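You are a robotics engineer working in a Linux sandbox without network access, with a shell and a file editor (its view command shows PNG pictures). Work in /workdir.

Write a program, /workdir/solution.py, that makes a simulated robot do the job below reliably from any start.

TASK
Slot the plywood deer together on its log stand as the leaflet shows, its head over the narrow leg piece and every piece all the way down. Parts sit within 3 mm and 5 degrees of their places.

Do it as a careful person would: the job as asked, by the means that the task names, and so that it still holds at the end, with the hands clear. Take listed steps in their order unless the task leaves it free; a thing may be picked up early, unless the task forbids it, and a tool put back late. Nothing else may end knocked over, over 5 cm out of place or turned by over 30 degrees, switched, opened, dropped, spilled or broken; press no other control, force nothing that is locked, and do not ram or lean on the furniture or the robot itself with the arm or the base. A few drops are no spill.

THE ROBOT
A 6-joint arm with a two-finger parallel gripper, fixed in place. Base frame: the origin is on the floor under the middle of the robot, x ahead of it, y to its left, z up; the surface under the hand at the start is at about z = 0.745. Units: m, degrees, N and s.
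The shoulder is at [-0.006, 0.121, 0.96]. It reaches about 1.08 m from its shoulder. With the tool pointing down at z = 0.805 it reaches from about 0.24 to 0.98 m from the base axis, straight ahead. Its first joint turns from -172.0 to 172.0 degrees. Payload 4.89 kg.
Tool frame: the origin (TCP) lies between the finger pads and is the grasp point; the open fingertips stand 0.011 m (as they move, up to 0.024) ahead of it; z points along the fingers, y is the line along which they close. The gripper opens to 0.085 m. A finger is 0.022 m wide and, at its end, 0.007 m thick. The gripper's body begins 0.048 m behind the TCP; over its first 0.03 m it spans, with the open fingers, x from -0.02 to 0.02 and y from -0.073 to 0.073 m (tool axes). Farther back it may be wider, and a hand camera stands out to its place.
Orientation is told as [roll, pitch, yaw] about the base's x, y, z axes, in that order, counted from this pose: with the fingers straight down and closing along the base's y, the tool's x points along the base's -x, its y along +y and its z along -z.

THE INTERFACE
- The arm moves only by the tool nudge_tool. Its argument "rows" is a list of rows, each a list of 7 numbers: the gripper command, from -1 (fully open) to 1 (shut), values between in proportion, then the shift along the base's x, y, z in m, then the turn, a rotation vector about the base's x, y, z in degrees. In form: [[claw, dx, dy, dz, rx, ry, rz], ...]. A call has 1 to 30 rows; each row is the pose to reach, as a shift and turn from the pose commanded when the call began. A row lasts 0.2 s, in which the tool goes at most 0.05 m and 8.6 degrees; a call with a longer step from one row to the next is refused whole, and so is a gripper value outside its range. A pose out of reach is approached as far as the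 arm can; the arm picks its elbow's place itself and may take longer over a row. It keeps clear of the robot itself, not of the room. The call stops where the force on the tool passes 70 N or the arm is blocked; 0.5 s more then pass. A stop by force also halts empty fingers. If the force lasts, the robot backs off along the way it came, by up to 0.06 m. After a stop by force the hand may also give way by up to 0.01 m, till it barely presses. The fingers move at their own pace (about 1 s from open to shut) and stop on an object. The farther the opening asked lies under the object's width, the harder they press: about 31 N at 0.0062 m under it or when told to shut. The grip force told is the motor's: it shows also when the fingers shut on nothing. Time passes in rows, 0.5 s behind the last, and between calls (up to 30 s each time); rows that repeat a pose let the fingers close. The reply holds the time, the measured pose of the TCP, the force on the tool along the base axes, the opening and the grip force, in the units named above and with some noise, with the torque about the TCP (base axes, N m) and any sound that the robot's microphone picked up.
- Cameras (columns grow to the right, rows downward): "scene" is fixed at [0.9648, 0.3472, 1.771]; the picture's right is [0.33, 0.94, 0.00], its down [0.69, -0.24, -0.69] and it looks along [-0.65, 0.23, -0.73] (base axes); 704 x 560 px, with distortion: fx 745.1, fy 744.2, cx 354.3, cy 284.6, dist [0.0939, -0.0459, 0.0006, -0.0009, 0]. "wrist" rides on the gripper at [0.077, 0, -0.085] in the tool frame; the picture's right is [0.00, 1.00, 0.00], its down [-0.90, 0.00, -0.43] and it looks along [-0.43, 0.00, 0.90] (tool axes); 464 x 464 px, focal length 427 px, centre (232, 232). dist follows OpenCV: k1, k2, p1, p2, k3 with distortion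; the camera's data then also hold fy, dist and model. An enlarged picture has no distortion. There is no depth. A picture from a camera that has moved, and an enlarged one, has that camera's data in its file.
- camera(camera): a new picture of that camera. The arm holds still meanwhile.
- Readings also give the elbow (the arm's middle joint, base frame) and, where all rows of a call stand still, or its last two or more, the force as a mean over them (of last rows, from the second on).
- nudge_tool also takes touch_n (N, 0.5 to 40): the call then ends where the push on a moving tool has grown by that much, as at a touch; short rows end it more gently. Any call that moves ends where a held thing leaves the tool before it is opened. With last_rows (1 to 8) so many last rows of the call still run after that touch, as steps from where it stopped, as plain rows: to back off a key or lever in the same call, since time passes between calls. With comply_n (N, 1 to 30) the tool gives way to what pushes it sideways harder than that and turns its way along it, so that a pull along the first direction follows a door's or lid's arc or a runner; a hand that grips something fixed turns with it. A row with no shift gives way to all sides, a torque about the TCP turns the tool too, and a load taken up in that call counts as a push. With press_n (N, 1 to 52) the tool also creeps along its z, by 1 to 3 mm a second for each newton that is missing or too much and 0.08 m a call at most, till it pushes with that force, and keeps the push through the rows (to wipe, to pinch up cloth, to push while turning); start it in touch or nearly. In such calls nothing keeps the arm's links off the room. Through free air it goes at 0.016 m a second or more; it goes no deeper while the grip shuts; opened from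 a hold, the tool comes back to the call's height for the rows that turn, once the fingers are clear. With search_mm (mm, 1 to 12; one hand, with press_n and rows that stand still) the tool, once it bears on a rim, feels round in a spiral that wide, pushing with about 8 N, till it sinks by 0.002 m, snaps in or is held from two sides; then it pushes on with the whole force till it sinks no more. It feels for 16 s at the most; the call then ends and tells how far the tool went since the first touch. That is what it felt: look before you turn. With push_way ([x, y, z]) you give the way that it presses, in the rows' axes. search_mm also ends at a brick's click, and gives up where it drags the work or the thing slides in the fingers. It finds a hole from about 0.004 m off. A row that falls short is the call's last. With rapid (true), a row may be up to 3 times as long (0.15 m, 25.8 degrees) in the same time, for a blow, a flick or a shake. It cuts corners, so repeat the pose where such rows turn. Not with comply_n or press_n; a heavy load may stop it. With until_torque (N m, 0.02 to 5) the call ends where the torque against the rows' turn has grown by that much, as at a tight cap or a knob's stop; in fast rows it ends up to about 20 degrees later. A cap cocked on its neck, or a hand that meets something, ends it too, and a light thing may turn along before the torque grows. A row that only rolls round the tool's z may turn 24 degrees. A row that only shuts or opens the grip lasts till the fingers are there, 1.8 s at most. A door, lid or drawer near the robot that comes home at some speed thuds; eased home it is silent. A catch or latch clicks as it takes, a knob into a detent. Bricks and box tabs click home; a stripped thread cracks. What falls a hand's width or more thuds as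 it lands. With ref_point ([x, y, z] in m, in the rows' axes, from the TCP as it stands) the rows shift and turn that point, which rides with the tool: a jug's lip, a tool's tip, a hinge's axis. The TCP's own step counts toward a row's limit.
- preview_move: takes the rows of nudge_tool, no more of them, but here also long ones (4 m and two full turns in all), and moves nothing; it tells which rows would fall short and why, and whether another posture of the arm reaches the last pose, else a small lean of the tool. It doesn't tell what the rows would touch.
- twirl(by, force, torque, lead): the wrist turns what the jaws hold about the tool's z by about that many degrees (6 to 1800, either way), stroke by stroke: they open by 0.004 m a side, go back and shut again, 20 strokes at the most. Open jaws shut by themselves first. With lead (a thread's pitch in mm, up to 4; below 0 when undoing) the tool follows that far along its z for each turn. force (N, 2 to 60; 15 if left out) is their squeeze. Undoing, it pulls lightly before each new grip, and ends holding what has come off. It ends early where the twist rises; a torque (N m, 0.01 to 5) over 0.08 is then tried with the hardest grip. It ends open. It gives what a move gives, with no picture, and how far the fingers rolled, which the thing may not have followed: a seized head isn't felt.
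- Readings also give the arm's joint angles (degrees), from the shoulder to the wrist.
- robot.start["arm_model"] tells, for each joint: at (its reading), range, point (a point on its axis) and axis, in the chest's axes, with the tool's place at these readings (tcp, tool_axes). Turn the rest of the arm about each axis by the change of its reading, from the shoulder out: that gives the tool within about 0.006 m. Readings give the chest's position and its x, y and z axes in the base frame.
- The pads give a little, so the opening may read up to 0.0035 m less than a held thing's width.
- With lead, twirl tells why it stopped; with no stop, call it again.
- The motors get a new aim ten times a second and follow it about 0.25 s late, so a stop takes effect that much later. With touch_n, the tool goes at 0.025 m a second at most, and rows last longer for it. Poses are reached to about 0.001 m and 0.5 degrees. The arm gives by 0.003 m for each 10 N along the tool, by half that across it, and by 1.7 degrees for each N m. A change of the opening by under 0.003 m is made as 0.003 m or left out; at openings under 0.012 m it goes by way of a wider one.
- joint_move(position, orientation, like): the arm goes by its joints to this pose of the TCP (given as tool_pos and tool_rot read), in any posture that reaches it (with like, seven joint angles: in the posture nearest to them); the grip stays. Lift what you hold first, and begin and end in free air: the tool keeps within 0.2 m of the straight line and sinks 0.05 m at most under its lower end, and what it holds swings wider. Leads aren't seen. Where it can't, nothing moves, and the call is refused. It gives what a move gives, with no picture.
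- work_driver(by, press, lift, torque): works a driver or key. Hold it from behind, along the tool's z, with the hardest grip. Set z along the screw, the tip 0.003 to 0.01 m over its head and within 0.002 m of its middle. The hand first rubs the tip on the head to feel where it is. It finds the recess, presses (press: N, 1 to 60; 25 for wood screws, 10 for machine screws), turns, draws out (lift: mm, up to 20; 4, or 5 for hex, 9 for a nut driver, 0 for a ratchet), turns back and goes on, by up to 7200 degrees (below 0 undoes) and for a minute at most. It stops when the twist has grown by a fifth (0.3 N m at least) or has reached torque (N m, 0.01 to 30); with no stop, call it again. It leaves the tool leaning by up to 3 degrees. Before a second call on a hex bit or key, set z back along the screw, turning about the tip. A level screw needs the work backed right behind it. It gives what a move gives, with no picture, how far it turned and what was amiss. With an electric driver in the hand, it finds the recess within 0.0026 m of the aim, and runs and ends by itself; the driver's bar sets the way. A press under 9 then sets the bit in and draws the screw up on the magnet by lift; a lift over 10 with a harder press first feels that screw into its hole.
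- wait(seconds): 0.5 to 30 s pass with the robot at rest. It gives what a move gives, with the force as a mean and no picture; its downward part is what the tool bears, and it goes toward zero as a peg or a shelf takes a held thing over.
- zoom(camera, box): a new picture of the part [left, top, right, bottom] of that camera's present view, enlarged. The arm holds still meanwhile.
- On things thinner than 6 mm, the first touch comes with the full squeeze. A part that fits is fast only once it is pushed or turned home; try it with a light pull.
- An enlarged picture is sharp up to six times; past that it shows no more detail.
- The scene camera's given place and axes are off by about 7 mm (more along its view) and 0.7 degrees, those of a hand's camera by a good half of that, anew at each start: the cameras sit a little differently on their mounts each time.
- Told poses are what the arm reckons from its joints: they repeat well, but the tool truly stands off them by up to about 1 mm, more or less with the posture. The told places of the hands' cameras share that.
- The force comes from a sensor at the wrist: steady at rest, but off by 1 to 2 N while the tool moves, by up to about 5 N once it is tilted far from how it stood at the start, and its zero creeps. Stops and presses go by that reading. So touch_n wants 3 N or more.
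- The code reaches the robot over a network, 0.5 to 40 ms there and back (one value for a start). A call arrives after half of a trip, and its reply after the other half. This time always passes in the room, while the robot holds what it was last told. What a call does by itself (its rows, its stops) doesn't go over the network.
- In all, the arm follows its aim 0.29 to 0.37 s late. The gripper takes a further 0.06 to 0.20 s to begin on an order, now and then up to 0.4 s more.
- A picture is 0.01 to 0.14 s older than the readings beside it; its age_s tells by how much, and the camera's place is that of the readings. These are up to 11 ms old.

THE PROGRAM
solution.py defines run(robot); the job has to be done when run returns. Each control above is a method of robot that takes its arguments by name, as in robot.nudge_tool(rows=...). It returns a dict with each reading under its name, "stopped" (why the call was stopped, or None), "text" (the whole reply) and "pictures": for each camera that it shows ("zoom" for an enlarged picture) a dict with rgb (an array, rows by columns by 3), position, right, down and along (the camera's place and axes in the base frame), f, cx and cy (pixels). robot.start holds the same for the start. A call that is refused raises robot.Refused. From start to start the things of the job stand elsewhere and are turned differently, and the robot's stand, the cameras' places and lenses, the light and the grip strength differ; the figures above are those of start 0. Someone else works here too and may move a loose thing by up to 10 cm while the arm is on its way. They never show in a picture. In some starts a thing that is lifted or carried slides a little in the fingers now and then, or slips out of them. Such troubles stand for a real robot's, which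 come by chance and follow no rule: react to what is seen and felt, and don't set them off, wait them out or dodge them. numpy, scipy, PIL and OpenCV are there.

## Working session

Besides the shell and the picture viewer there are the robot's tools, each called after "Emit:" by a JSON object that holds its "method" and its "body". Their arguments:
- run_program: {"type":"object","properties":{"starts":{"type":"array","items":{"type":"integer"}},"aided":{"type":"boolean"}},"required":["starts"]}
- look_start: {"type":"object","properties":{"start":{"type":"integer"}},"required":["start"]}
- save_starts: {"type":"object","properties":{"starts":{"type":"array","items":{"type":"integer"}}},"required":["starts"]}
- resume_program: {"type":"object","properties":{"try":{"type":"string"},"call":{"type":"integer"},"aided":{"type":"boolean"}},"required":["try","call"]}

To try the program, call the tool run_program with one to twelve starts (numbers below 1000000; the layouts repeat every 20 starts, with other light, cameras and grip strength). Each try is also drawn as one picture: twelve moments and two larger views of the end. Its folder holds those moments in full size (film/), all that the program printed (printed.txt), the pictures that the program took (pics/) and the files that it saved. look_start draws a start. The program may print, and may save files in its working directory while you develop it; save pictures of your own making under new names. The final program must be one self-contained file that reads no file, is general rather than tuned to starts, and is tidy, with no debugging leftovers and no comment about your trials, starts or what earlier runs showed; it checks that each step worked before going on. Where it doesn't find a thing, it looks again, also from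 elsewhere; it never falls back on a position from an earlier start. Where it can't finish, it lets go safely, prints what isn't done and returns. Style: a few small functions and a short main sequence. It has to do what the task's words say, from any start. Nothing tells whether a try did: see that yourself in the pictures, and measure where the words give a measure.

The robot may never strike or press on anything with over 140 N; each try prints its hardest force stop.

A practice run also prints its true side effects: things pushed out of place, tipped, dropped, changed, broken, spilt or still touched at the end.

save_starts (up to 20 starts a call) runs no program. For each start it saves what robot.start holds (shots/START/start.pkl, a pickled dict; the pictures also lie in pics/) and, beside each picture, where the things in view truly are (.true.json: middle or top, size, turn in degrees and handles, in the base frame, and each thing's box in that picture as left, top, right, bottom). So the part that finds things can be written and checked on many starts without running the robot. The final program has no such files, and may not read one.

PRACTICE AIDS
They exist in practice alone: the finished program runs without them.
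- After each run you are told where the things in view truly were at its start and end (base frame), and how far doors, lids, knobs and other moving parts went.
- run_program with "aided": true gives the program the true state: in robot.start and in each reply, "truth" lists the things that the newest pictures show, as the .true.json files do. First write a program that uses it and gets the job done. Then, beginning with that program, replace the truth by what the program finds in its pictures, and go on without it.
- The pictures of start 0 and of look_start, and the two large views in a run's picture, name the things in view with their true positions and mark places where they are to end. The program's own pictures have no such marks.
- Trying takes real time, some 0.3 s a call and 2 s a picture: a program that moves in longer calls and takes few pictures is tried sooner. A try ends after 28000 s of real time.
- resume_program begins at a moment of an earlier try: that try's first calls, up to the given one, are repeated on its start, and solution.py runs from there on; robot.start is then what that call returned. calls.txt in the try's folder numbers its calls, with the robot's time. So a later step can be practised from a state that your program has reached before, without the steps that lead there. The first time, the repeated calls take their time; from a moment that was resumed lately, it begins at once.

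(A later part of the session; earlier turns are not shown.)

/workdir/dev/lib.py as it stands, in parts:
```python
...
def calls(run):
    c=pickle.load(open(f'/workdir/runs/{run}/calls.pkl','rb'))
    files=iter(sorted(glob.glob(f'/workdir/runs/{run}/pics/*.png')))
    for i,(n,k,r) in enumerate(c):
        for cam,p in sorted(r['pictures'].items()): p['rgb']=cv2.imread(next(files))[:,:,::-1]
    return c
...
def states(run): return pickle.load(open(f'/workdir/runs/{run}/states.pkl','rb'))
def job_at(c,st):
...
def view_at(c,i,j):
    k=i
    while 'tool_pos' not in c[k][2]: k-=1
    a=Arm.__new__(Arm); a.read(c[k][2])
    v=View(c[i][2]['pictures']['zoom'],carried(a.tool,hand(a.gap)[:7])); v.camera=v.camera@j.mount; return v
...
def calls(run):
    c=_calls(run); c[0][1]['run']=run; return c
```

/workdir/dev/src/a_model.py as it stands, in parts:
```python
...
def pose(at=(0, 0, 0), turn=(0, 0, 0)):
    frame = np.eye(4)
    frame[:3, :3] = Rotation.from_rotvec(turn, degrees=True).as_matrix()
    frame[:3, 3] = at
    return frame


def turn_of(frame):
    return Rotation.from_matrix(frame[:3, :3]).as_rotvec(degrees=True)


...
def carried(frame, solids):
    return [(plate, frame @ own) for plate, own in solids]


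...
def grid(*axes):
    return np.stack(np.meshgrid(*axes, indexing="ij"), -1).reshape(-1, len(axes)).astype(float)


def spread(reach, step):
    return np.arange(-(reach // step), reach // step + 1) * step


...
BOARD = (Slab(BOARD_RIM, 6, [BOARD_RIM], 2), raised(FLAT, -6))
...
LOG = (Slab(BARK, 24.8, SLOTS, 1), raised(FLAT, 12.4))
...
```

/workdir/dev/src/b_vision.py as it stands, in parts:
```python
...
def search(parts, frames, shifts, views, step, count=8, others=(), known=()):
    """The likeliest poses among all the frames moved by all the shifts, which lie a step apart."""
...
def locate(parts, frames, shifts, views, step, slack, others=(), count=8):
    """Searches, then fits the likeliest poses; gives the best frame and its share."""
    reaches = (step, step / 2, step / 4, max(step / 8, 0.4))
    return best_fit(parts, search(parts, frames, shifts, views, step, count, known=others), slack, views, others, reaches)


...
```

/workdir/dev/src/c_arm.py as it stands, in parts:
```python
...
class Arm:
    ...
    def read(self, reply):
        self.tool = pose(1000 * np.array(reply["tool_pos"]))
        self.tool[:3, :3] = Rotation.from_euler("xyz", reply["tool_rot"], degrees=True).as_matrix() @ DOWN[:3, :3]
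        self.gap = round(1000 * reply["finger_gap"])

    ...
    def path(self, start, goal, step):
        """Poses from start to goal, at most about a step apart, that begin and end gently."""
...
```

```bash
cd /workdir; cat -n dev/src/d_job.py | head -330
```

```text
     1	# ---------------------------------------------------------------- the job
     2	
     3	SURE, SEEN, POOR = 0.55, 0.4, 0.28
     4	HEADROOM, SHOVE = 88, 60
     5	SHOVE_YAWS = (90, -90, 0, 180, 60, -60, 120, -120, 30, -30, 150, -150)
     6	EYE = np.eye(4)
     7	ON_BOARD, FREE = (4, 4, 0.5, 0.01, 0.01, 3), (4, 4, 3, 4, 4, 4)
     8	
     9	
    10	def resting(piece, turn, spot):
    11	    """The piece turned like that, its middle over the spot and its lowest corner level with it."""
    12	    frame = pose(spot) @ turn @ pose(-piece.middle)
    13	    return raised(frame, spot[2] - lowest([(piece, frame)]))
    14	
    15	
    16	def all_turns(piece):
    17	    """Every way in which the piece can be turned, to about 15 degrees."""
    18	    for roll in range(0 if piece.crosswise else -90, 91, 15):
    19	        yaws = np.linspace(0, 360, int(24 * np.cos(np.radians(roll))) + 1, endpoint=False)
    20	        for yaw, pitch in product(yaws, range(0, 360, 15)):
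    21	            yield pose(turn=yaw * Z) @ pose(turn=roll * X) @ pose(turn=pitch * Y)
    22	
    23	
    24	class Job:
    25	    def __init__(self, robot):
    26	        self.robot, self.arm = robot, Arm(robot)
    27	        self.cameras = {name: View(picture) for name, picture in robot.start["pictures"].items()}
    28	        self.lens, self.mount = inv(self.arm.tool) @ self.cameras["wrist"].camera, EYE
    29	        self.board = self.stand = None
    30	        self.floor = BOARD_TOP
    31	        self.fixtures = []  # the leaflet, the board's label and the holders
    32	        self.loose = {}     # piece: its frame
    33	        self.fitted = {}    # piece: its frame in the stand's
    34	        self.homes = {}     # piece: its frame in its holder
    35	        self.last_seen = {}  # piece: its frame when it was last loose or in the hand
    36	        self.held = []      # the piece in the hand, with its frame in the tool's
    37	        self.missed = []    # tool poses at which a grip failed
    38	
    39	    # what stands where
    40	
    41	    def deer(self):
    42	        return [LOG, *self.fitted.items()]
    43	
    44	    def things(self, but=None):
    45	        deer = [] if self.stand is None else carried(self.stand, self.deer())
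    46	        return [solid for solid in [*self.fixtures, *self.loose.items(), *deer] if solid[0] is not but]
    47	
    48	    def free(self, tool, solids, points, margin, floor=0):
    49	        """Whether the arm reaches the pose with these solids clear of the points and of the board."""
    50	        joints = self.arm.wrist_joints(tool)
    51	        if joints is None or lowest(carried(tool, solids)) < self.floor + max(floor, margin):
    52	            return False
    53	        return norm(points - joints[:, None], axis=2).min() > 75 and not clashes(carried(tool, solids), points, margin)
    54	
    55	    def travel(self, goal):
    56	        """Goes up, across and down by the lowest free way; tells whether there was one."""
    57	        arm, points = self.arm, cloud_of(self.things())
    58	        solids = hand(arm.gap) + self.held
    59	        floor = HEADROOM * (norm((goal - arm.tool)[:2, 3]) > 30)
    60	        if not self.free(goal, solids, points, 2):
    61	            return False
    62	        for up, down in sorted(product((0, 20, 40, 60, 80, 105, 130, 160, 200), repeat=2), key=sum):
    63	            start, end = raised(arm.tool, up), raised(goal, down)
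    64	            if all(self.free(f, solids, points, 8, floor) for f in (start, end)) \
    65	                    and all(self.free(f, solids, points, 8, floor) for f in arm.path(start, end, 25)) \
    66	                    and all(self.free(f, solids, points, 2) for f in arm.path(end, goal, 20)):
    67	                for frame in [start][:up] + [end] + [goal][:down]:
    68	                    arm.move(frame, 30 if self.held else 40)
    69	                return True
    70	        return False
    71	
    72	    # looking
    73	
    74	    def snap(self, camera, target, radius):
    75	        """An enlarged picture round the target."""
    76	        wide, tool, solids = self.cameras[camera], self.arm.tool, hand(self.arm.gap)
    77	        if camera == "wrist":
    78	            wide.camera, solids = tool @ self.lens @ self.mount, solids[:7]
    79	        half = np.clip(radius * wide.scale(target), wide.size.min() / 12, wide.size.min() / 2)
    80	        middle = np.clip(wide.project(target), half, wide.size - half)
    81	        reply = self.robot.zoom(camera=camera, box=np.rint([*middle - half, *middle + half]).astype(int).tolist())
    82	        view = View(reply["pictures"]["zoom"], carried(tool, solids + self.held))
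    83	        if camera == "wrist":
    84	            view.camera = view.camera @ self.mount
    85	        return view
    86	
    87	    def open_wide(self):
    88	        """Takes the empty fingers out of the middle of the picture, where there is room."""
    89	        arm, points = self.arm, cloud_of(self.things())
    90	        if not self.held and arm.gap < FULL_OPENING - 3 and self.free(arm.tool, hand(FULL_OPENING), points, 10):
    91	            arm.jaws(FULL_OPENING)
    92	
    93	    def look(self, target, turn, distance, radius, lean=15):
    94	        """A picture of the target from the hand, seen from the robot's side turned by about that angle."""
    95	        for back, swing, tilt in product((0, 60), (0, 25, -25, 60, -60, 120), (lean, 0, 30, -15)):
    96	            tool = pose(turn=(self.arm.bearing(target) + turn + swing) * Z) @ pose(turn=-tilt * Y) @ DOWN
    97	            tool[:3, 3] = target - apply(tool @ self.lens, (distance + back) * Z)
    98	            if self.travel(tool):
    99	                self.open_wide()
   100	                return self.snap("wrist", target, radius)
   101	        raise Trouble("there is no place to look from")
   102	
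   103	    def look_round(self, target, distance, radius, turns=(-32, 32), lean=15):
   104	        """A picture from each of the turns, beginning at the end that is nearer to how the hand stands."""
   105	        spin = self.arm.coordinates(self.arm.tool)[6] - self.arm.bearing(target)
   106	        order = 1 if abs(turns[0] - spin) < abs(turns[-1] - spin) else -1
   107	        return [self.look(target, turn, distance, radius, lean) for turn in turns[::order]][::order]
   108	
   109	    def spots(self, *first):
   110	        """Where to look for something: these places first, then all over the board."""
   111	        tiles = [(-215, 0), (215, 0), (0, 0), *product((-290, -100, 100, 290), (90, -110))]
   112	        return [np.array([*spot[:2], self.floor]) for spot in [*first, *apply(self.board, np.insert(tiles, 2, 0, 1))]]
   113	
   114	    def shifts(self, spot, reach, step, heights=(0,)):
   115	        """Shifts from the spot that stay on this side of the leaflet, whose drawings look like the kit."""
   116	        shifts = grid(spread(reach, step), spread(reach, step), heights)
   117	        return shifts[apply(inv(self.board), spot + shifts)[:, 1] < BOARD_SIZE[1] / 2 + 15]
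   118	
   119	    def find_stand(self, near):
   120	        """Finds the stand, with whatever is fitted to it."""
   121	        for spot in self.spots(near):
   122	            views = [self.look(spot + 20 * Z, 0, 360, 200, lean=0)]
   123	            frames = [pose(spot, yaw * Z) for yaw in range(0, 360, 8)]
   124	            frame, share = locate(self.deer(), frames, self.shifts(spot, 140, 4), views, 4, ON_BOARD)
   125	            if share > SEEN:
   126	                views = [self.look(apply(frame, 26 * Z), 0, 260, 75 + 25 * bool(self.fitted), lean=0)]
   127	                frames = [frame @ pose(turn=yaw * Z) for yaw in (0, 180)]
   128	                frame, share = locate(self.deer(), frames, grid(spread(12, 2), spread(12, 2), [0]), views, 3, (4, 4, 5, 0.01, 0.01, 3))
   129	                if share > SURE:
   130	                    self.stand = frame
   131	                    return views
   132	        raise Lost("the stand is nowhere in sight")
   133	
   134	    def calibrate(self, views):
   135	        """Finds how the hand's camera truly sits, and the stand with it, from pictures taken all round."""
   136	        for turn, lean in ((35, 10), (85, 0), (-35, 15), (-85, -12)):
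   137	            views.append(self.look(apply(self.stand, 26 * Z), turn, 220, 60, lean))
   138	            told, reaches = views[0].camera, (8, 5, 3, 1.5, 0.8, 0.4)
   139	            stand, share = fit([LOG], self.stand, (6, 6, 4, 0.01, 0.01, 3), views, (), reaches, (4, 4, 4, 0.5, 0.5, 0.5))
   140	            if share < SEEN:
   141	                raise Trouble("the pictures of the stand do not agree")
   142	            self.stand, self.mount = stand, self.mount @ inv(told) @ views[0].camera
   143	        self.floor = self.stand[2, 3]
   144	
   145	    def watch_deer(self, *new):
   146	        """Measures where the stand is now; gives the pictures, and whether they show it."""
   147	        views = self.look_round(apply(self.stand, (42 + 12 * len(self.fitted)) * Z), 280, 110)
   148	        frames = [self.stand @ pose(turn=yaw * Z) for yaw in spread(12, 4)]
   149	        parts, shifts = self.deer() + list(new), grid(spread(30, 3), spread(30, 3), [0])
   150	        guesses = [self.stand] + search(parts, frames, shifts, views, 3, count=2)
   151	        stand, share = best_fit(parts, guesses, (3, 3, 0.1, 0.01, 0.01, 2), views)
   152	        if share > POOR:
   153	            self.stand = stand
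   154	        return views, share > POOR
   155	
   156	    def note(self, piece, frame, views):
   157	        """Measures the piece near that frame; notes and tells whether the pictures bear it out."""
   158	        others = self.things() + [(piece.holder, frame)] * (piece not in self.last_seen)
   159	        frame, share = fit([(piece, EYE)], frame, FREE, views, others, (6, 3, 1.5, 0.8, 0.4))
   160	        if share > SURE:
   161	            self.loose[piece] = frame
   162	        return share > SURE
   163	
   164	    def inspect(self, piece, frame):
   165	        return self.note(piece, frame, self.look_round(apply(frame, piece.middle), 240, piece.size / 2 + 15))
   166	
   167	    def find_upright(self, piece, spot, views):
   168	        frames = [resting(piece, pose(turn=yaw * Z), spot) for yaw in range(0, 180 if piece.crosswise else 360, 10)]
   169	        frame, share = locate([(piece, EYE)], frames, self.shifts(spot, 150, 5), views, 5, FREE, self.things())
   170	        return share > SEEN and self.inspect(piece, frame)
   171	
   172	    def odds(self, piece, points, views):
   173	        """How likely it is that a piece lies round each of the points."""
   174	        strays = [view.strays(self.things(), points, piece.size / 4) for view in views]
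   175	        return np.exp(np.log(np.add(strays, 0.004)).mean(0))
   176	
   177	    def find_fallen(self, piece, spot):
   178	        """Finds what is out of place near the spot, looks at that closely, and tries the piece on it in every way."""
   179	        step, turns = piece.size / 25 + 2, (-75, 0, 75)
   180	        points = spot + self.shifts(spot, 170, step, np.arange(-5, 150, step))
   181	        odds = self.odds(piece, points, self.look_round(spot + 20 * Z, 380, 220, turns, lean=0))
   182	        odds *= np.exp(-(norm((points - spot)[:, :2], axis=1) / 200) ** 2)
   183	        for _ in range(2):
   184	            if odds.max() < 0.012:
   185	                break
   186	            target = points[odds.argmax()]
   187	            near = norm(points - target, axis=1) < piece.size / 2 + 45
   188	            views = self.look_round(target, 280, piece.size / 2 + 50, turns, lean=0)
   189	            shifts = points[near][np.argsort(-odds[near] * self.odds(piece, points[near], views))[:2000]] - target
   190	            frames = [pose(target) @ turn @ pose(-piece.middle) for turn in all_turns(piece)]
   191	            frame, share = locate([(piece, EYE)], frames, shifts, views, step, FREE, self.things(), count=30)
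   192	            if self.note(piece, frame, views) or share > SURE and self.inspect(piece, frame):
   193	                return True
   194	            odds[near] = 0
   195	        return False
   196	
   197	    def survey(self):
   198	        """Looks over the board until it has seen all the pieces standing."""
   199	        missing = PIECES
   200	        for spot in self.spots():
   201	            views = self.look_round(spot + 20 * Z, 380, 220)
   202	            missing = [piece for piece in missing if not self.find_upright(piece, spot, views)]
   203	            if not missing:
   204	                return
   205	
   206	    def take_stock(self):
   207	        self.board, blob = find_board(self.snap("scene", self.arm.tool[:3, 3], 5000), self.arm.shoulder)
   208	        self.fixtures, self.loose = carried(self.board, [LEAFLET, LABEL]), {}
   209	        self.arm.unfold()
   210	        self.calibrate(self.find_stand(blob))
   211	        self.survey()
   212	        self.fixtures += [(piece.holder, frame) for piece, frame in self.loose.items()]
   213	        self.homes = {piece: self.loose.get(piece, raised(self.board, 50)) for piece in PIECES}
   214	        self.last_seen = dict(self.homes)
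   215	
   216	    # planning
   217	
   218	    def seats(self, piece):
   219	        """The piece's places: the antlers and the tail follow the body as it truly sits."""
   220	        follow = self.fitted[BODY] @ inv(BODY.seats[0]) if piece in (ANTLERS, TAIL) else EYE
   221	        return [self.stand @ follow @ seat for seat in piece.seats]
   222	
   223	    def rests(self, piece, points):
   224	        """Free places on the board, ranked: upright, on a side edge, upside down, flat with the top to the robot."""
   225	        spots = apply(self.board, grid(spread(300, 50), spread(100, 50), [0]))
   226	        room = np.array([norm(points[:, :2] - spot[:2], axis=1).min() for spot in spots]) - piece.size / 2
   227	        spots = spots[np.argsort(-np.minimum(room, 25) + 0.02 * np.abs(norm(spots - self.arm.shoulder, axis=1) - 680))[:8]]
   228	        standing = [[pose(turn=yaw * Z) @ pose(turn=pitch * Y) for yaw in (90, -90, 45, -45, 135, -135, 0, 180) for pitch in pitches]
   229	                    for pitches in ([0], [90, -90] * piece.crosswise, [180] * piece.crosswise)]
   230	        flat = [pose(turn=(yaw - roll) * Z) @ pose(turn=roll * X) for roll in (90, -90) for yaw in (0, 30, -30)]
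   231	        for rank, turns in enumerate([*standing, flat], 1):
   232	            for spot, turn in product(spots, turns):
   233	                yield rank, resting(piece, pose(turn=self.arm.bearing(spot) * Z) @ turn, (*spot[:2], self.floor))
   234	
   235	    def usable(self, tool, width, points):
   236	        """Whether the open hand can come to this pose along its fingers, and be lifted from it."""
   237	        opened = hand(min(width + 14, FULL_OPENING))
   238	        return all(self.free(tool @ pose(-back * Z), opened, points, 0.3) for back in (0, 15, 30, 50)) \
   239	            and self.arm.wrist_joints(raised(tool, max(40, self.floor + HEADROOM + 70 - tool[2, 3]))) is not None
   240	
   241	    def destination(self, piece, grip, width, goals):
   242	        """The first of the (rank, frame) goals that this grip serves, as (cost, frame)."""
   243	        points, served = cloud_of(self.things(piece)), []
   244	        for rank, goal in goals:
   245	            if served and rank:
   246	                break
   247	            tool = goal @ grip
   248	            if (not rank or not clashes([(piece, goal)], points, 8)) and self.usable(tool, width, points):
   249	                away = self.stand[:3, 0] + unit((tool[:3, 3] - self.arm.shoulder) * (1, 1, 0))
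   250	                served.append((100 * rank + 10 * tool[2, 2] + 0.1 * tool[:3, 0] @ away, goal))
   251	        return min(served, key=lambda way: way[0], default=(np.inf, None))
   252	
   253	    def goals(self, piece, seated=True):
   254	        return [(0, seat) for seat in self.seats(piece)] * seated + list(self.rests(piece, cloud_of(self.things(piece))))
   255	
   256	    def choose_grip(self, piece):
   257	        points, goals = cloud_of(self.things()), self.goals(piece)
   258	        grips = [(grip, width) for grip, width in piece.grips if self.usable(self.loose[piece] @ grip, width, points)
   259	                 and not any(close(self.loose[piece] @ grip, tool, 4, 8) for tool in self.missed)]
   260	        for choice in (goals[:len(piece.seats)], goals):
   261	            costs = [self.destination(piece, grip, width, choice)[0] + 20 * (width > 6) for grip, width in grips]
   262	            if min(costs, default=np.inf) < np.inf:
   263	                return grips[np.argmin(costs + 0.01 * np.arange(len(costs)))]
   264	        return None, None
   265	
   266	    def ways_out(self, own, points):
   267	        """Headings along the board that take a piece's own points away from the others, the best first."""
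   268	        beside, rooms = KDTree(points[points[:, 2] > own[:, 2].min() + 1]), {}
   269	        for heading in range(0, 360, 15):
   270	            way = apply(pose(turn=heading * Z), SHOVE * X)
   271	            gaps = [min(beside.query(own + share * way)[0].min(), 35) for share in (0.15, 0.3, 0.6, 1, 1)]
   272	            if min(gaps) > 2 and np.all(np.abs(apply(inv(self.board), own.mean(0) + way)[:2]) < BOARD_SIZE / 2 - 15):
   273	                rooms[heading] = np.prod(gaps)
   274	        return sorted(rooms, key=rooms.get, reverse=True)
   275	
   276	    def choose_shove(self, piece):
   277	        """The tool's poses at the start and the end of a push with shut fingers that brings the piece into the open."""
   278	        own, points = cloud_of([(piece, self.loose[piece])]), cloud_of(self.things(piece))
   279	        middle = (*own.mean(0)[:2], max(own[:, 2].min(), self.floor) + 2.5 + fingertip(0))
   280	        for heading, yaw, aside in product(self.ways_out(own, points), SHOVE_YAWS, (0, 6, -6)):
   281	            line = [pose(middle, heading * Z) @ pose((x, aside, 0), yaw * Z) @ DOWN for x in range(-110, SHOVE, 5)]
   282	            touch = np.argmax([clashes(carried(tool, hand(0)), own, 2) for tool in line])
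   283	            stroke = line[max(touch - 1, 0):touch + SHOVE // 5]
   284	            if all(self.free(tool, hand(0), points, 2) for tool in [*stroke, raised(stroke[0], 30)]):
   285	                return stroke[0], stroke[-1]
   286	        raise Lost(f"there is no way to get at the {piece.name}")
   287	
   288	    # handling
   289	
   290	    def shove(self, piece):
   291	        """Pushes a piece that is hemmed in out into the open."""
   292	        arm, (start, end) = self.arm, self.choose_shove(piece)
   293	        arm.jaws(0)
   294	        if not self.travel(raised(start, 30)):
   295	            raise Trouble("there is no free way to it")
   296	        del self.loose[piece]
   297	        arm.feel(start)
   298	        arm.feel(pose((end - start)[:3, 3]) @ arm.tool)
   299	        self.last_seen[piece] = pose((arm.tool - start)[:3, 3]) @ self.last_seen[piece]
   300	        arm.move(raised(pose(0.05 * (start - end)[:3, 3]) @ arm.tool, 40), 15)
   301	
   302	    def pick(self, piece, grip, width):
   303	        arm = self.arm
   304	        arm.jaws(width + 14)
   305	        back = max(30, np.max(-apply(inv(grip), piece.hull)[:, 2]) + 34) if width == 6 else 40
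   306	        self.missed.append(self.loose[piece] @ grip)
   307	        if not self.travel(self.loose[piece] @ grip @ pose(-back * Z)):
   308	            raise Trouble("there is no free way to it")
   309	        frame = self.loose[piece]
   310	        view = self.snap("wrist", apply(frame, piece.middle), piece.size / 2 + 10)
   311	        spot = pose(apply(frame, piece.middle))
   312	        now, share = fit(carried(inv(spot), [(piece, frame)]), spot, (1, 1, 0.1, 0.2, 0.2, 1), [view], self.things(piece), (2, 1, 0.5))
   313	        if share < SEEN or not close(now, spot, 2.5, 3):
   314	            del self.loose[piece]
   315	            raise Trouble("it is no longer where it was")
   316	        frame = self.loose[piece] = now @ inv(spot) @ frame
   317	        arm.move(frame @ grip @ pose(-(back - 8) * Z))
   318	        arm.feel(frame @ grip)
   319	        if not close(arm.tool, frame @ grip, 2, 3):
   320	            del self.loose[piece]
   321	            raise Trouble("the fingers met something")
   322	        arm.jaws(0)
   323	        del self.loose[piece]
   324	        if not width - 3.5 < arm.gap < width + 2:
   325	            raise Trouble("the fingers did not close on it")
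   326	        hold = inv(arm.tool) @ frame
   327	        hold = pose((hold - inv(grip))[:3, 3] * (1, 0, 1)) @ inv(grip)
   328	        arm.holding, self.held = arm.gap, [(piece, hold)]
   329	        self.missed.pop()
   330	
```

```bash
cd /workdir; cat -n dev/src/d_job.py | tail -n +331; cat dev/harness.py; cat dev/drops.py; cat dev/lib.py
```

```text
   331	    def push_home(self):
   332	        """Straightens a piece that is askew in its slots and pushes it down: wedged, it would lift the deer."""
   333	        (piece, hold), arm = self.held[0], self.arm
   334	        for seat in self.seats(piece):
   335	            if close(arm.tool @ hold, seat, piece.lap - 2, 30):
   336	                arm.feel(raised(seat @ inv(hold), -1))
   337	                return close(arm.tool @ hold, seat, 3, 3)
   338	        return False
   339	
   340	    def side_view(self, target):
   341	        """A picture from the fixed camera, its place corrected by the deer that it shows; none if that is hidden."""
   342	        view, slack = self.snap("scene", (target + apply(self.stand, 26 * Z)) / 2, 100), (10, 10, 10, 0.7, 0.7, 0.7)
   343	        guesses = search(self.deer(), [self.stand], grid(spread(45, 3), spread(45, 3), [0]), [view], 3, 4, view.blocks)
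   344	        seen, share = best_fit(self.deer(), guesses, slack, [view])
   345	        view.camera = self.stand @ inv(seen) @ view.camera
   346	        return [view] if share > SURE else []
   347	
   348	    def fit_hold(self, views):
   349	        """Measures the held piece, which may have slid between the pads; tells whether the pictures show it."""
   350	        (piece, hold), tool, things = self.held[0], self.arm.tool, self.things()
   351	        pads, play = tool @ pose(12 * Z), 0.3 if self.arm.holding < 8 else 2
   352	        own = inv(pads) @ tool @ hold
   353	        kept, kept_share = fit([(piece, own)], pads, (0.3, 0.4, 0.3, play, 0.2, play), views, things, (1.5, 0.8, 0.5))
   354	        frames = [kept @ pose(turn=angle * Y) for angle in spread(27, 3)]
   355	        shifts = grid(spread(6, 2), [0], np.arange(-2, 21, 2)) @ pads[:3, :3].T
   356	        guesses = search([(piece, own)], frames, shifts, views, 2, others=views[0].blocks)
   357	        slid, share = best_fit([(piece, own)], guesses, (3, 0.3, 3, play, 4, play), views, things, (2, 1, 0.5))
   358	        if max(share, kept_share) < POOR:
   359	            return False
   360	        self.held = [(piece, inv(tool) @ (slid if share > kept_share + 0.25 / len(views) ** 2 else kept) @ own)]
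   361	        return True
   362	
   363	    def measure_hold(self, seated):
   364	        """Measures the deer and the piece in the hand, from the hand and, if the arm is not in the way, from the side."""
   365	        piece, hold = self.held[0]
   366	        foot = apply(self.arm.tool @ hold, piece.middle * (1, 1, 0.3))
   367	        views = [self.snap("wrist", foot, piece.size / 3 + 45)]
   368	        stand, share = fit(self.deer(), self.stand, (2, 2, 0.1, 0.01, 0.01, 1), views)
   369	        if seated and share > SEEN:
   370	            self.stand = stand
   371	            views += self.side_view(foot)
   372	        for view in views:
   373	            view.blocks.pop()
   374	        if not (self.fit_hold(views) or self.fit_hold(views[:1])):
   375	            raise Trouble("it no longer sits well in the fingers")
   376	        if seated and share <= SEEN:
   377	            self.find_stand(self.stand[:3, 3])
   378	
   379	    def aim(self, seated):
   380	        """Where the held piece is to go, whether that is its seat, and the tool's pose there."""
   381	        piece, hold = self.held[0]
   382	        cost, goal = self.destination(piece, inv(hold), self.arm.holding, self.goals(piece, seated))
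   383	        if goal is None:
   384	            raise Trouble("there is nowhere to put it")
   385	        return goal, bool(cost < 50), goal @ inv(hold)
   386	
   387	    def carry(self, goal):
   388	        if close(goal, self.arm.tool, 20, 15):
   389	            self.arm.move(goal, 7)
   390	        elif not self.travel(goal):
   391	            raise Trouble("there is no free way to carry it")
   392	
   393	    def line_up(self, seated):
   394	        """Brings the piece over its goal, and corrects until a new measurement agrees."""
   395	        piece = self.held[0][0]
   396	        goal, seated, tool = self.aim(seated)
   397	        for _ in range(4):
   398	            self.carry(raised(tool, piece.lap * seated + 22))
   399	            self.measure_hold(seated)
   400	            before, (goal, seated, tool) = tool, self.aim(seated)
   401	            if close(before, tool, 2, 2):
   402	                break
   403	        return goal, seated, tool
   404	
   405	    def put(self, piece):
   406	        """Lowers the held piece into its seat, or onto the board to grip it anew; tells whether it is the seat."""
   407	        arm = self.arm
   408	        arm.move(raised(arm.tool, 16 if lowest(carried(arm.tool, self.held)) < self.floor + 5 else piece.lap + 4), 5)
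   409	        for attempt, nudge in enumerate([0 * X, 0 * X, 1.3 * X, -1.3 * X, 1.3 * Y, -1.3 * Y, 0 * X]):
   410	            goal, seated, tool = self.line_up(seated=attempt < 6)
   411	            tool = pose(goal[:3, :3] @ nudge * seated) @ tool
   412	            self.carry(raised(tool, piece.lap * seated + 12))
   413	            arm.feel(raised(tool, -1 if seated else -4))
   414	            if seated and arm.tool[2, 3] - tool[2, 3] > 3:
   415	                self.measure_hold(seated)
   416	            if not seated or close(arm.tool @ self.held[0][1], goal, 4.5, 4):
   417	                break
   418	            arm.move(raised(arm.tool, piece.lap + 15 - (arm.tool - tool)[2, 3]), 6)
   419	        return seated
   420	
   421	    def let_go(self):
   422	        """Opens the fingers a little and draws them back."""
   423	        arm = self.arm
   424	        for piece, hold in self.held:
   425	            self.last_seen[piece] = arm.tool @ hold
   426	        self.held = []
   427	        arm.jaws(arm.gap + 14)
   428	        if arm.wrist_joints(arm.tool @ pose(-55 * Z)) is not None:
   429	            arm.move(arm.tool @ pose(-55 * Z), 15)
   430	
   431	    def free_hand(self):
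   432	        """After a trouble: lowers what the hand still holds until something bears it, and lets go."""
   433	        arm = self.arm
   434	        with suppress(Trouble):
   435	            if arm.holding:
   436	                arm.feel(raised(arm.tool, self.floor - lowest(carried(arm.tool, self.held))))
   437	        with suppress(Trouble):
   438	            self.let_go()
   439	
   440	    def check(self, new):
   441	        """Measures the deer with the new piece in it; what is not in its seat does not count as fitted."""
   442	        own = inv(self.stand) @ self.last_seen[new]
   443	        views, there = self.watch_deer((new, own))
   444	        if not there:
   445	            self.find_stand(self.stand[:3, 3])
   446	            views, _ = self.watch_deer((new, own))
   447	        self.fitted[new] = own
   448	        for piece, own in list(self.fitted.items()):
   449	            frame, share = fit([(piece, EYE)], self.stand @ own, [2] * 6, views, self.things(piece), (2, 1, 0.5))
   450	            self.fitted[piece], self.last_seen[piece] = inv(self.stand) @ frame, frame
   451	            if share < SEEN or not any(close(self.fitted[piece], seat, 2.2, 4) for seat in piece.seats):
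   452	                del self.fitted[piece]
   453	
   454	    def fit_in(self, piece):
   455	        if piece not in self.loose:
   456	            self.find_again(piece)
   457	        frame = self.last_seen[piece] = self.loose[piece]
   458	        if any(close(frame, seat, 2.2, 4) for seat in self.seats(piece)):
   459	            del self.loose[piece]
   460	            return self.check(piece)
   461	        grip, width = self.choose_grip(piece)
   462	        if grip is None:
   463	            return self.shove(piece)
   464	        self.pick(piece, grip, width)
   465	        seated = self.push_home() or self.put(piece)
   466	        self.let_go()
   467	        if seated:
   468	            self.check(piece)
   469	
   470	    def find_again(self, piece):
   471	        """Looks where the piece was let go or would have dropped into, then round that place, then further afield."""
   472	        frame = self.last_seen[piece]
   473	        if norm((frame - self.stand)[:2, 3]) < 130:
   474	            self.watch_deer()
   475	        places = [place for place in [*self.seats(piece), self.homes[piece]]
   476	                  if close(raised(place, (frame - place)[2, 3]), frame, 20, 60)]
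   477	        if lowest([(piece, frame)]) < self.floor + 30:
   478	            places.append(frame)
   479	        if any(self.inspect(piece, place) for place in places):
   480	            return
   481	        if not any(self.find_fallen(piece, spot) for spot in self.spots(apply(frame, piece.middle))):
   482	            raise Lost(f"the {piece.name} is nowhere in sight")
   483	
   484	    def todo(self):
   485	        return [piece for piece in PIECES if piece not in self.fitted]
   486	
   487	    def step(self):
   488	        """Does the next thing; a trouble leaves the hand free for another go."""
   489	        try:
   490	            if self.last_seen:
   491	                self.fit_in(self.todo()[0])
   492	            else:
   493	                self.take_stock()
   494	        except (Trouble, self.robot.Refused) as trouble:
   495	            print(f"{self.todo()[0].name}: {trouble}")
   496	            self.free_hand()
   497	
   498	
   499	def run(robot):
   500	    job = Job(robot)
   501	    try:
   502	        for _ in range(20):
   503	            job.step()
   504	            if not job.todo():
   505	                return
   506	    except Lost as lost:
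   507	        print(lost)
   508	        job.free_hand()
   509	    print("Not fitted:", ", ".join(piece.name for piece in job.todo()))


# ======== dev harness ========
import pickle as _pk, time as _tm, traceback as _tb, sys as _sys
_run, _fit, _LOG, _T, _MAX = run, fit, [], {}, 330
_W, _STATES = {}, []
def _v(T): return '(' + ' '.join(f'{x:.1f}' for x in np.r_[T[:3, 3], turn_of(T)]).replace('-0.0', '0').replace('.0 ', ' ') + ')'
def note(*a): _LOG.append(' '.join(str(x) for x in a))
class _Rec:
    def __init__(s, robot): s.r, s.start, s.Refused, s.calls = robot, robot.start, robot.Refused, [('start', {}, robot.start)]
    def __getattr__(s, name):
        def call(**kw):
            if len(s.calls) > _MAX: raise RuntimeError('too many calls')
            if name == 'nudge_tool': kw = _meddle(s, kw)
            t0 = _tm.time(); rep = getattr(s.r, name)(**kw); _W[name + kw.get('camera', '')] = round(_W.get(name + kw.get('camera', ''), 0) + _tm.time() - t0, 1); s.calls.append((name, kw, dict(rep)))
            if rep.get('stopped') and 'as much as' not in rep['stopped']: note('  STOP', len(s.calls) - 1, rep['stopped'][:90])
            for t in rep.get('truth') or []: _T[t['name']] = t
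            return rep
        return call
def _meddle(rec, kw): return kw
def _wrap(name):
    f = getattr(Job, name)
    def g(self, *a, **k):
        note(f'[{len(self.robot.calls)}]', name, *[x.name for x in a if isinstance(x, Piece)])
        if name in ('inspect', 'find_fallen', 'pick', 'put', 'shove'):
            def nm(q): return q.name if isinstance(q, Piece) else q
            _STATES.append((len(self.robot.calls), name, [nm(x) for x in a if not isinstance(x, list)][:2], dict(mount=self.mount, stand=self.stand, board=self.board, floor=self.floor, holders=[f for _, f in self.fixtures[2:]], **{w: {q.name: f for q, f in dict(getattr(self, w)).items()} for w in ('loose', 'fitted', 'held')})))
        return f(self, *a, **k)
    setattr(Job, name, g)
for _n in 'find_stand watch_deer calibrate inspect survey find_fallen push_home shove pick measure_hold put check find_again'.split(): _wrap(_n)
_grip = Job.choose_grip
def _choose(self, piece):
    g = _grip(self, piece); g[0] is not None and note('    grip', [k for k, x in enumerate(piece.grips) if x[0] is g[0]], g[1], _v(self.loose[piece] @ g[0])); return g
Job.choose_grip = _choose
_free_hand = Job.free_hand
def _fh(self): note(f'[{len(self.robot.calls)}] TROUBLE', _sys.exc_info()[1]); _free_hand(self)
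Job.free_hand = _fh
_last = []
def fit(parts, frame, slack, views, *a, **k):
    r = _fit(parts, frame, slack, views, *a, **k)
    key = (len(_LOG), (tuple(id(v) for v in views), tuple(slack)), tuple(id(p) for p, _ in parts))
    line = f"    fit {getattr(parts[-1][0], 'name', 'log')[:6]}x{len(parts)} v{len(views)} {r[1]:.2f} {_v(r[0] @ (parts[0][1] if len(parts) == 1 and parts[0] is not LOG else np.eye(4)))} d{_v(inv(frame) @ r[0])}"
    if _last and _last[0] == key:
        if r[1] > _last[1]: _LOG[-1] = line + '*'; _last[1] = r[1]
    else:
        _LOG.append(line); _last[:] = [(len(_LOG), key[1], key[2]), r[1]]
    return r
def run(robot):
    rec = _Rec(robot); t = _tm.process_time()
    try: _run(rec)
    except Exception: print(_tb.format_exc()[-330:])
    print('cpu', round(_tm.process_time() - t), 'calls', len(rec.calls)); note(_W)
    _pk.dump(_STATES, open('states.pkl', 'wb'))
    open('log.txt', 'w').write('\n'.join(_LOG) + '\n')
    if type(robot).__name__ != 'Replay': _pk.dump([(n, k, {**r, 'pictures': {c: {**p, 'rgb': None} for c, p in r.get('pictures', {}).items()}}) for n, k, r in rec.calls], open('calls.pkl', 'wb'))


# ======== dev: forced drops ========
_MAX = 520
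_JOB, _PLAN, _send, _init = [], {}, Arm.send, Job.__init__
def _job_init(self, robot):
    _init(self, robot); _JOB.append(self)
    rng = np.random.default_rng(int(abs(self.cameras['scene'].rgb.sum())) % 2 ** 31)
    for k in rng.choice(5, 3, replace=False): _PLAN[PIECES[k]] = int(rng.integers(10, 40))
Job.__init__ = _job_init
def _drop_send(self, frames, **options):
    piece = _JOB[0].held[0][0] if _JOB and self.holding and _JOB[0].held else None
    if piece in _PLAN and not options:
        n = _PLAN[piece]; _PLAN[piece] -= len(frames)
        if n < len(frames):
            del _PLAN[piece]
            rows = [[1 if k < n else 0.72, *(f - self.commanded)[:3, 3] / 1000, *turn_of(f @ inv(self.commanded))] for k, f in enumerate(frames[:n + 2])]
            self.read(self.robot.nudge_tool(rows=np.array(rows).tolist())); self.commanded, self.holding, self.gap = self.tool, 0, 0
            note('  DROP', piece.name, _v(self.tool))
            raise Trouble('drop')
    return _send(self, frames, **options)
Arm.send = _drop_send
import glob,pickle,time,json,sys
exec(''.join(open(f).read() for f in sorted(glob.glob('/workdir/dev/src/*.py'))))
np.set_printoptions(precision=2,suppress=True,linewidth=170)
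def vec(T): return np.r_[T[:3,3],turn_of(T)]
def lv(f,mount=np.eye(4)):
    r=pickle.load(open(f+'.pkl','rb')); v=View(list(r['pictures'].values())[0]); v.r=r; v.camera=v.camera@mount; return v
def overlay(v,parts,others=(),s=1,col=(0,255,0),im=None):
    if im is None: im=cv2.resize(np.clip(v.rgb,0,255).astype(np.uint8)[:,:,::-1],None,fx=s,fy=s,interpolation=cv2.INTER_CUBIC).copy()
    if parts:
      for p in v.edges(list(parts),list(others)+v.blocks)[1]: cv2.circle(im,tuple(int(x) for x in np.round(np.clip((p+.5)*s-.5,-99,9999)*16)),10,col,-1,cv2.LINE_AA,4)
    return im
def calls(run):
    c=pickle.load(open(f'/workdir/runs/{run}/calls.pkl','rb'))
    files=iter(sorted(glob.glob(f'/workdir/runs/{run}/pics/*.png')))
    for i,(n,k,r) in enumerate(c):
        for cam,p in sorted(r['pictures'].items()): p['rgb']=cv2.imread(next(files))[:,:,::-1]
    return c
class Stop(BaseException): pass
class Replay:
    replay=True; Refused=RuntimeError
    def __init__(s,c,until=10**9): s.c,s.i,s.start,s.until=c,0,c[0][2],until
    def __getattr__(s,name):
        def call(**kw):
            s.i+=1
            if s.i>s.until or s.i>=len(s.c): raise Stop()
            assert s.c[s.i][0]==name,(s.i,name,s.c[s.i][0])
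            return s.c[s.i][2]
        return call
def tool_at(c,i):
    while 'tool_pos' not in c[i][2]: i-=1
    a=Arm.__new__(Arm); a.read(c[i][2]); return a.tool
def show(ims,name='/tmp/m.png',cols=3,h=464):
    ims=[cv2.resize(i,(h*i.shape[1]//i.shape[0],h),interpolation=cv2.INTER_AREA) for i in ims]
    rows=[np.hstack(ims[k:k+cols]) for k in range(0,len(ims),cols)]; w=max(r.shape[1] for r in rows)
    cv2.imwrite(name,np.vstack([np.pad(r,((0,0),(0,w-r.shape[1]),(0,0))) for r in rows]))
def inl(v,parts,others=(),s=2,tol=0.32):
    im=overlay(v,[],s=s); pts,pix,ac,seen=v.trace(list(parts),list(others),0.4); p0=v.project(pts); e=np.sum((p0-pix)*ac,1)/v.scale(pts)
    for p,ee,ok in zip(p0,e,seen): cv2.circle(im,tuple(int(x) for x in np.round(((p+.5)*s-.5)*16)),12,(0,255,0) if ok and abs(ee)<tol else (0,255,255) if ok else (255,0,255),-1,cv2.LINE_AA,4)
    return im
BYNAME={p.name:p for p in PIECES}
def states(run): return pickle.load(open(f'/workdir/runs/{run}/states.pkl','rb'))
def job_at(c,st):
    i,name,args,d=st
    j=Job(Replay(c)); j.mount,j.stand,j.board,j.floor=d['mount'],d['stand'],d['board'],d['floor']
    j.loose={BYNAME[k]:f for k,f in d['loose'].items()}; j.fitted={BYNAME[k]:f for k,f in d['fitted'].items()}; j.held=[(BYNAME[k],f) for k,f in d['held'].items()]
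    first=[s for s in states(c[0][1]['run']) if s[1]=='pick'][0][3]['loose']
    j.fixtures=carried(j.board,[LEAFLET,LABEL])+[(BYNAME[k].holder,f) for k,f in first.items()]
    k=i-1
    while 'tool_pos' not in c[k][2]: k-=1
    j.arm.read(c[k][2]); j.arm.commanded=j.arm.tool
    return j
def view_at(c,i,j):
    k=i
    while 'tool_pos' not in c[k][2]: k-=1
    a=Arm.__new__(Arm); a.read(c[k][2])
    v=View(c[i][2]['pictures']['zoom'],carried(a.tool,hand(a.gap)[:7])); v.camera=v.camera@j.mount; return v
def zooms(c,i,n): 
    "indices of n zooms before (n<0) or from (n>0) call i"
    z=[k for k in range(len(c)) if c[k][0]=='zoom']
    return [k for k in z if k<i][n:] if n<0 else [k for k in z if k>=i][:n]
_calls=calls
def calls(run):
    c=_calls(run); c[0][1]['run']=run; return c
```

```bash
cd /workdir; ls runs | tail -50 | tr '\n' ' '; echo; ls /tmp/*.py; ls runs/$(ls runs | tail -1)
```

```text
021_start3 021_start4 022_start20 022_start21 022_start22 022_start25 022_start26 022_start27 022_start29 022_start30 022_start31 022_start32 022_start33 022_start34 023_start40 023_start41 023_start43 023_start44 023_start45 023_start48 023_start49 023_start52 023_start55 023_start56 024_start40 024_start41 024_start43 024_start44 024_start48 024_start49 024_start52 024_start55 025_start40 025_start43 025_start48 025_start49 025_start52 025_start56 025_start57 025_start58 026_start40 026_start42 026_start43 026_start46 026_start47 026_start50 026_start51 026_start53 026_start54 026_start58 
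/tmp/a.py
/tmp/b.py
/tmp/bench.py
/tmp/c.py
/tmp/mk.py
calls.pkl
calls.txt
film
film.png
log.txt
pics
printed.txt
solution.py
states.pkl
```

```bash
cd /workdir; ls -t /tmp/*.py | head -3; cat $(ls -t /tmp/*.py | head -1); cat /tmp/bench.py
```

```text
/tmp/b.py
/tmp/bench.py
/tmp/mk.py
exec(open('/workdir/dev/lib.py').read())
import os
for d in sorted(glob.glob('/workdir/runs/026_*'))+['024_start55','024_start44','024_start41','025_start49','025_start56']:
    run=os.path.basename(d); c=calls(run); st=states(run)[0]; j=job_at(c,st); s=j.stand; t=time.time()
    V=[view_at(c,k,j) for k in zooms(c,st[0],-2)]
    frames=[j.board@pose(turn=yaw*Z) for yaw in (-2,0,2)]
    b,sh=locate([BOARD],frames,grid(spread(60,6),spread(36,6),[0]),V,6,(5,5,0.1,0.01,0.01,1),carried(j.stand,[LOG]),3)
    print((j.board[:2,3]-s[:2,3]+(0,35)).round(0),'->',(b[:2,3]-s[:2,3]+(0,35)).round(0),round(turn_of(b)[2],1),round(sh,2),round(time.time()-t,1))
exec(open('/workdir/dev/lib.py').read())
from multiprocessing import Pool
cv2.setNumThreads(1)
def evidence(self,reach,known,lo,span,unk):
    mask=self.unexplained(known); gx,gy=self.gradients(max(1,int(reach/3)))*mask[...,None]; signed,unsigned=[],[]
    disc=cv2.getStructuringElement(cv2.MORPH_ELLIPSE,(2*int(reach)+1,)*2)
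    for angle in np.arange(16)*np.pi/8:
        nx,ny=float(np.cos(angle)),float(np.sin(angle)); slope,skew=gx*nx+gy*ny,norm(gx*ny-gy*nx,axis=2)
        signed.append(slope@LIGHTNESS-2*skew); unsigned.append(norm(slope,axis=2)-2*skew)
    maps=[cv2.dilate(np.clip((s-lo)/span,0,1),disc) for s in signed+unsigned]
    maps=np.array([np.maximum(cv2.GaussianBlur(m,(0,0),reach/2),unk*(1-mask)) for m in maps]); maps[:,[0,-1]]=maps[:,:,[0,-1]]=unk
    return maps
VAR=eval(sys.argv[1])
def one(a):
    run,i,f,target,shifts=a; shifts=shifts[:600]
    c=calls(run); st=[x for x in states(run) if x[1]=='find_fallen' and x[0]==i][0]; j=job_at(c,st); piece=BYNAME[st[2][0]]
    V=[view_at(c,k,j) for k in zooms(c,st[0],6)][3:]; step=piece.size/25+2
    frames=[pose(target)@turn@pose(-piece.middle) for turn in all_turns(piece)]; parts=[(piece,EYE)]
    scores=np.zeros((len(VAR),len(frames),len(shifts)),np.float32); every=1+len(piece.rim)//70
    for view in V:
        M=[evidence(view,max(1.5,0.6*step*view.scale(target)),j.things(),*v[:3]).ravel() for v in VAR]; back=inv(view.camera); H,W=view.rgb.shape[:2]
        offsets=(shifts@back[:3,:3].T).T.astype(np.float32)[:,None]
        for n,frame in enumerate(frames):
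            points,_,across,sign=view.edges(carried(frame,parts),[],every)
            kind=np.round(np.arctan2(across[:,1],across[:,0])*8/np.pi)+8*(sign<0); kind=(kind%16+16*(sign==0)).astype(np.int32)[:,None]
            x,y,z=apply(back,points).T.astype(np.float32)[:,:,None]+offsets
            column,row=[np.clip(float(view.f)*v/z+float(c+0.5),0,n_-1).astype(np.int32) for v,c,n_ in zip((x,y),view.centre,view.size.tolist())]
            idx=(kind*H+row)*W+column
            px=view.project(points); cells=np.floor(px/(step*view.scale(target))).astype(int); _,inv_,cnt=np.unique(cells[:,0]*10000+cells[:,1]*8+kind[:,0]%8//2,return_inverse=True,return_counts=True); w=(1/cnt[inv_]).astype(np.float32)
            for k,v in enumerate(VAR):
                e=M[k][idx]
                scores[k,n]+= e.sum(0)/(len(points)+8) if v[3] is None else w@(e-v[3])
    res=[]; fm=f@pose(piece.middle)
    for sc in scores:
        best=[]; hit=None
        for index in np.argsort(-sc,axis=None)[:8000]:
            g=pose(shifts[index%len(shifts)])@frames[index//len(shifts)]; gm=g@pose(piece.middle)
            if close(gm,fm,9,20) or piece.crosswise and close(gm@ABOUT,fm,9,20): hit=len(best); break
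            if not any(close(g,o,2.1*step,4*step) for o in best): best.append(g)
            if len(best)>80: break
        res.append(hit)
    return f"{run} {i} {piece.name[:6]} {res}"
with Pool(2) as P:
    for r in P.imap(one,pickle.load(open('/tmp/bench.pkl','rb'))): print(r,flush=True)
```

```bash
cd /workdir; cat > /tmp/b.py <<'E'
exec(open('/workdir/dev/lib.py').read())
import os,re
for d in sorted(glob.glob('/workdir/runs/026_*'))+['024_start55','024_start44','024_start41','025_start49','025_start56']:
    run=os.path.basename(d); c=calls(run); S=states(run); st=[s for s in S if s[1]=='pick'][0]; j=job_at(c,st); s=j.stand; t=time.time()
    i0=int(re.search(r'\[(\d+)\] survey',open(f'/workdir/runs/{run}/log.txt').read()).group(1))
    ks=[k for k in range(i0,st[0]) if c[k][0]=='zoom' and c[k][1]['box'][2]-c[k][1]['box'][0]>420]
    V=[view_at(c,k,j) for k in ks]
    frames=[j.board@pose(turn=yaw*Z) for yaw in (-2,0,2)]
    b,sh=locate([BOARD],frames,grid(spread(60,6),spread(36,6),[0]),V,6,(5,5,0.1,0.01,0.01,1),carried(j.stand,[LOG]),3)
    print(run,len(V),(j.board[:2,3]-s[:2,3]+(0,35)).round(0),'->',(b[:2,3]-s[:2,3]+(0,35)).round(0),round(turn_of(b)[2],1),round(sh,2),round(time.time()-t,1))
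E
python /tmp/b.py
```

```text
026_start40 4 [5. 0.] -> [1. 2.] 0.0 0.57 1.3
026_start42 4 [ 5. 10.] -> [1. 2.] -0.2 0.41 1.1
026_start43 4 [ 19. -10.] -> [1. 2.] -0.1 0.5 1.1
026_start46 4 [ 16. -10.] -> [2. 4.] 0.1 0.43 1.2
026_start47 4 [5. 4.] -> [-2.  1.] 0.4 0.36 1.1
026_start50 4 [4. 1.] -> [1. 1.] -0.3 0.33 1.1
026_start51 4 [ 5. -1.] -> [2. 2.] -0.4 0.34 1.1
026_start53 4 [ 24. -10.] -> [1. 3.] -0.0 0.59 1.0
026_start54 4 [-35.   5.] -> [-1. -0.] 0.1 0.38 1.1
026_start58 4 [15.  6.] -> [ 1. -0.] 0.3 0.44 1.1
024_start55 4 [41.  0.] -> [1. 2.] 0.0 0.61 1.1
024_start44 4 [-15.  -5.] -> [-2.  3.] 0.1 0.33 1.1
024_start41 4 [-26.  -5.] -> [-1.  2.] -0.0 0.69 1.1
025_start49 4 [-10. -19.] -> [-8.  2.] -0.0 0.48 1.1
025_start56 4 [16.  0.] -> [ 1. -0.] 0.4 0.37 1.1
```

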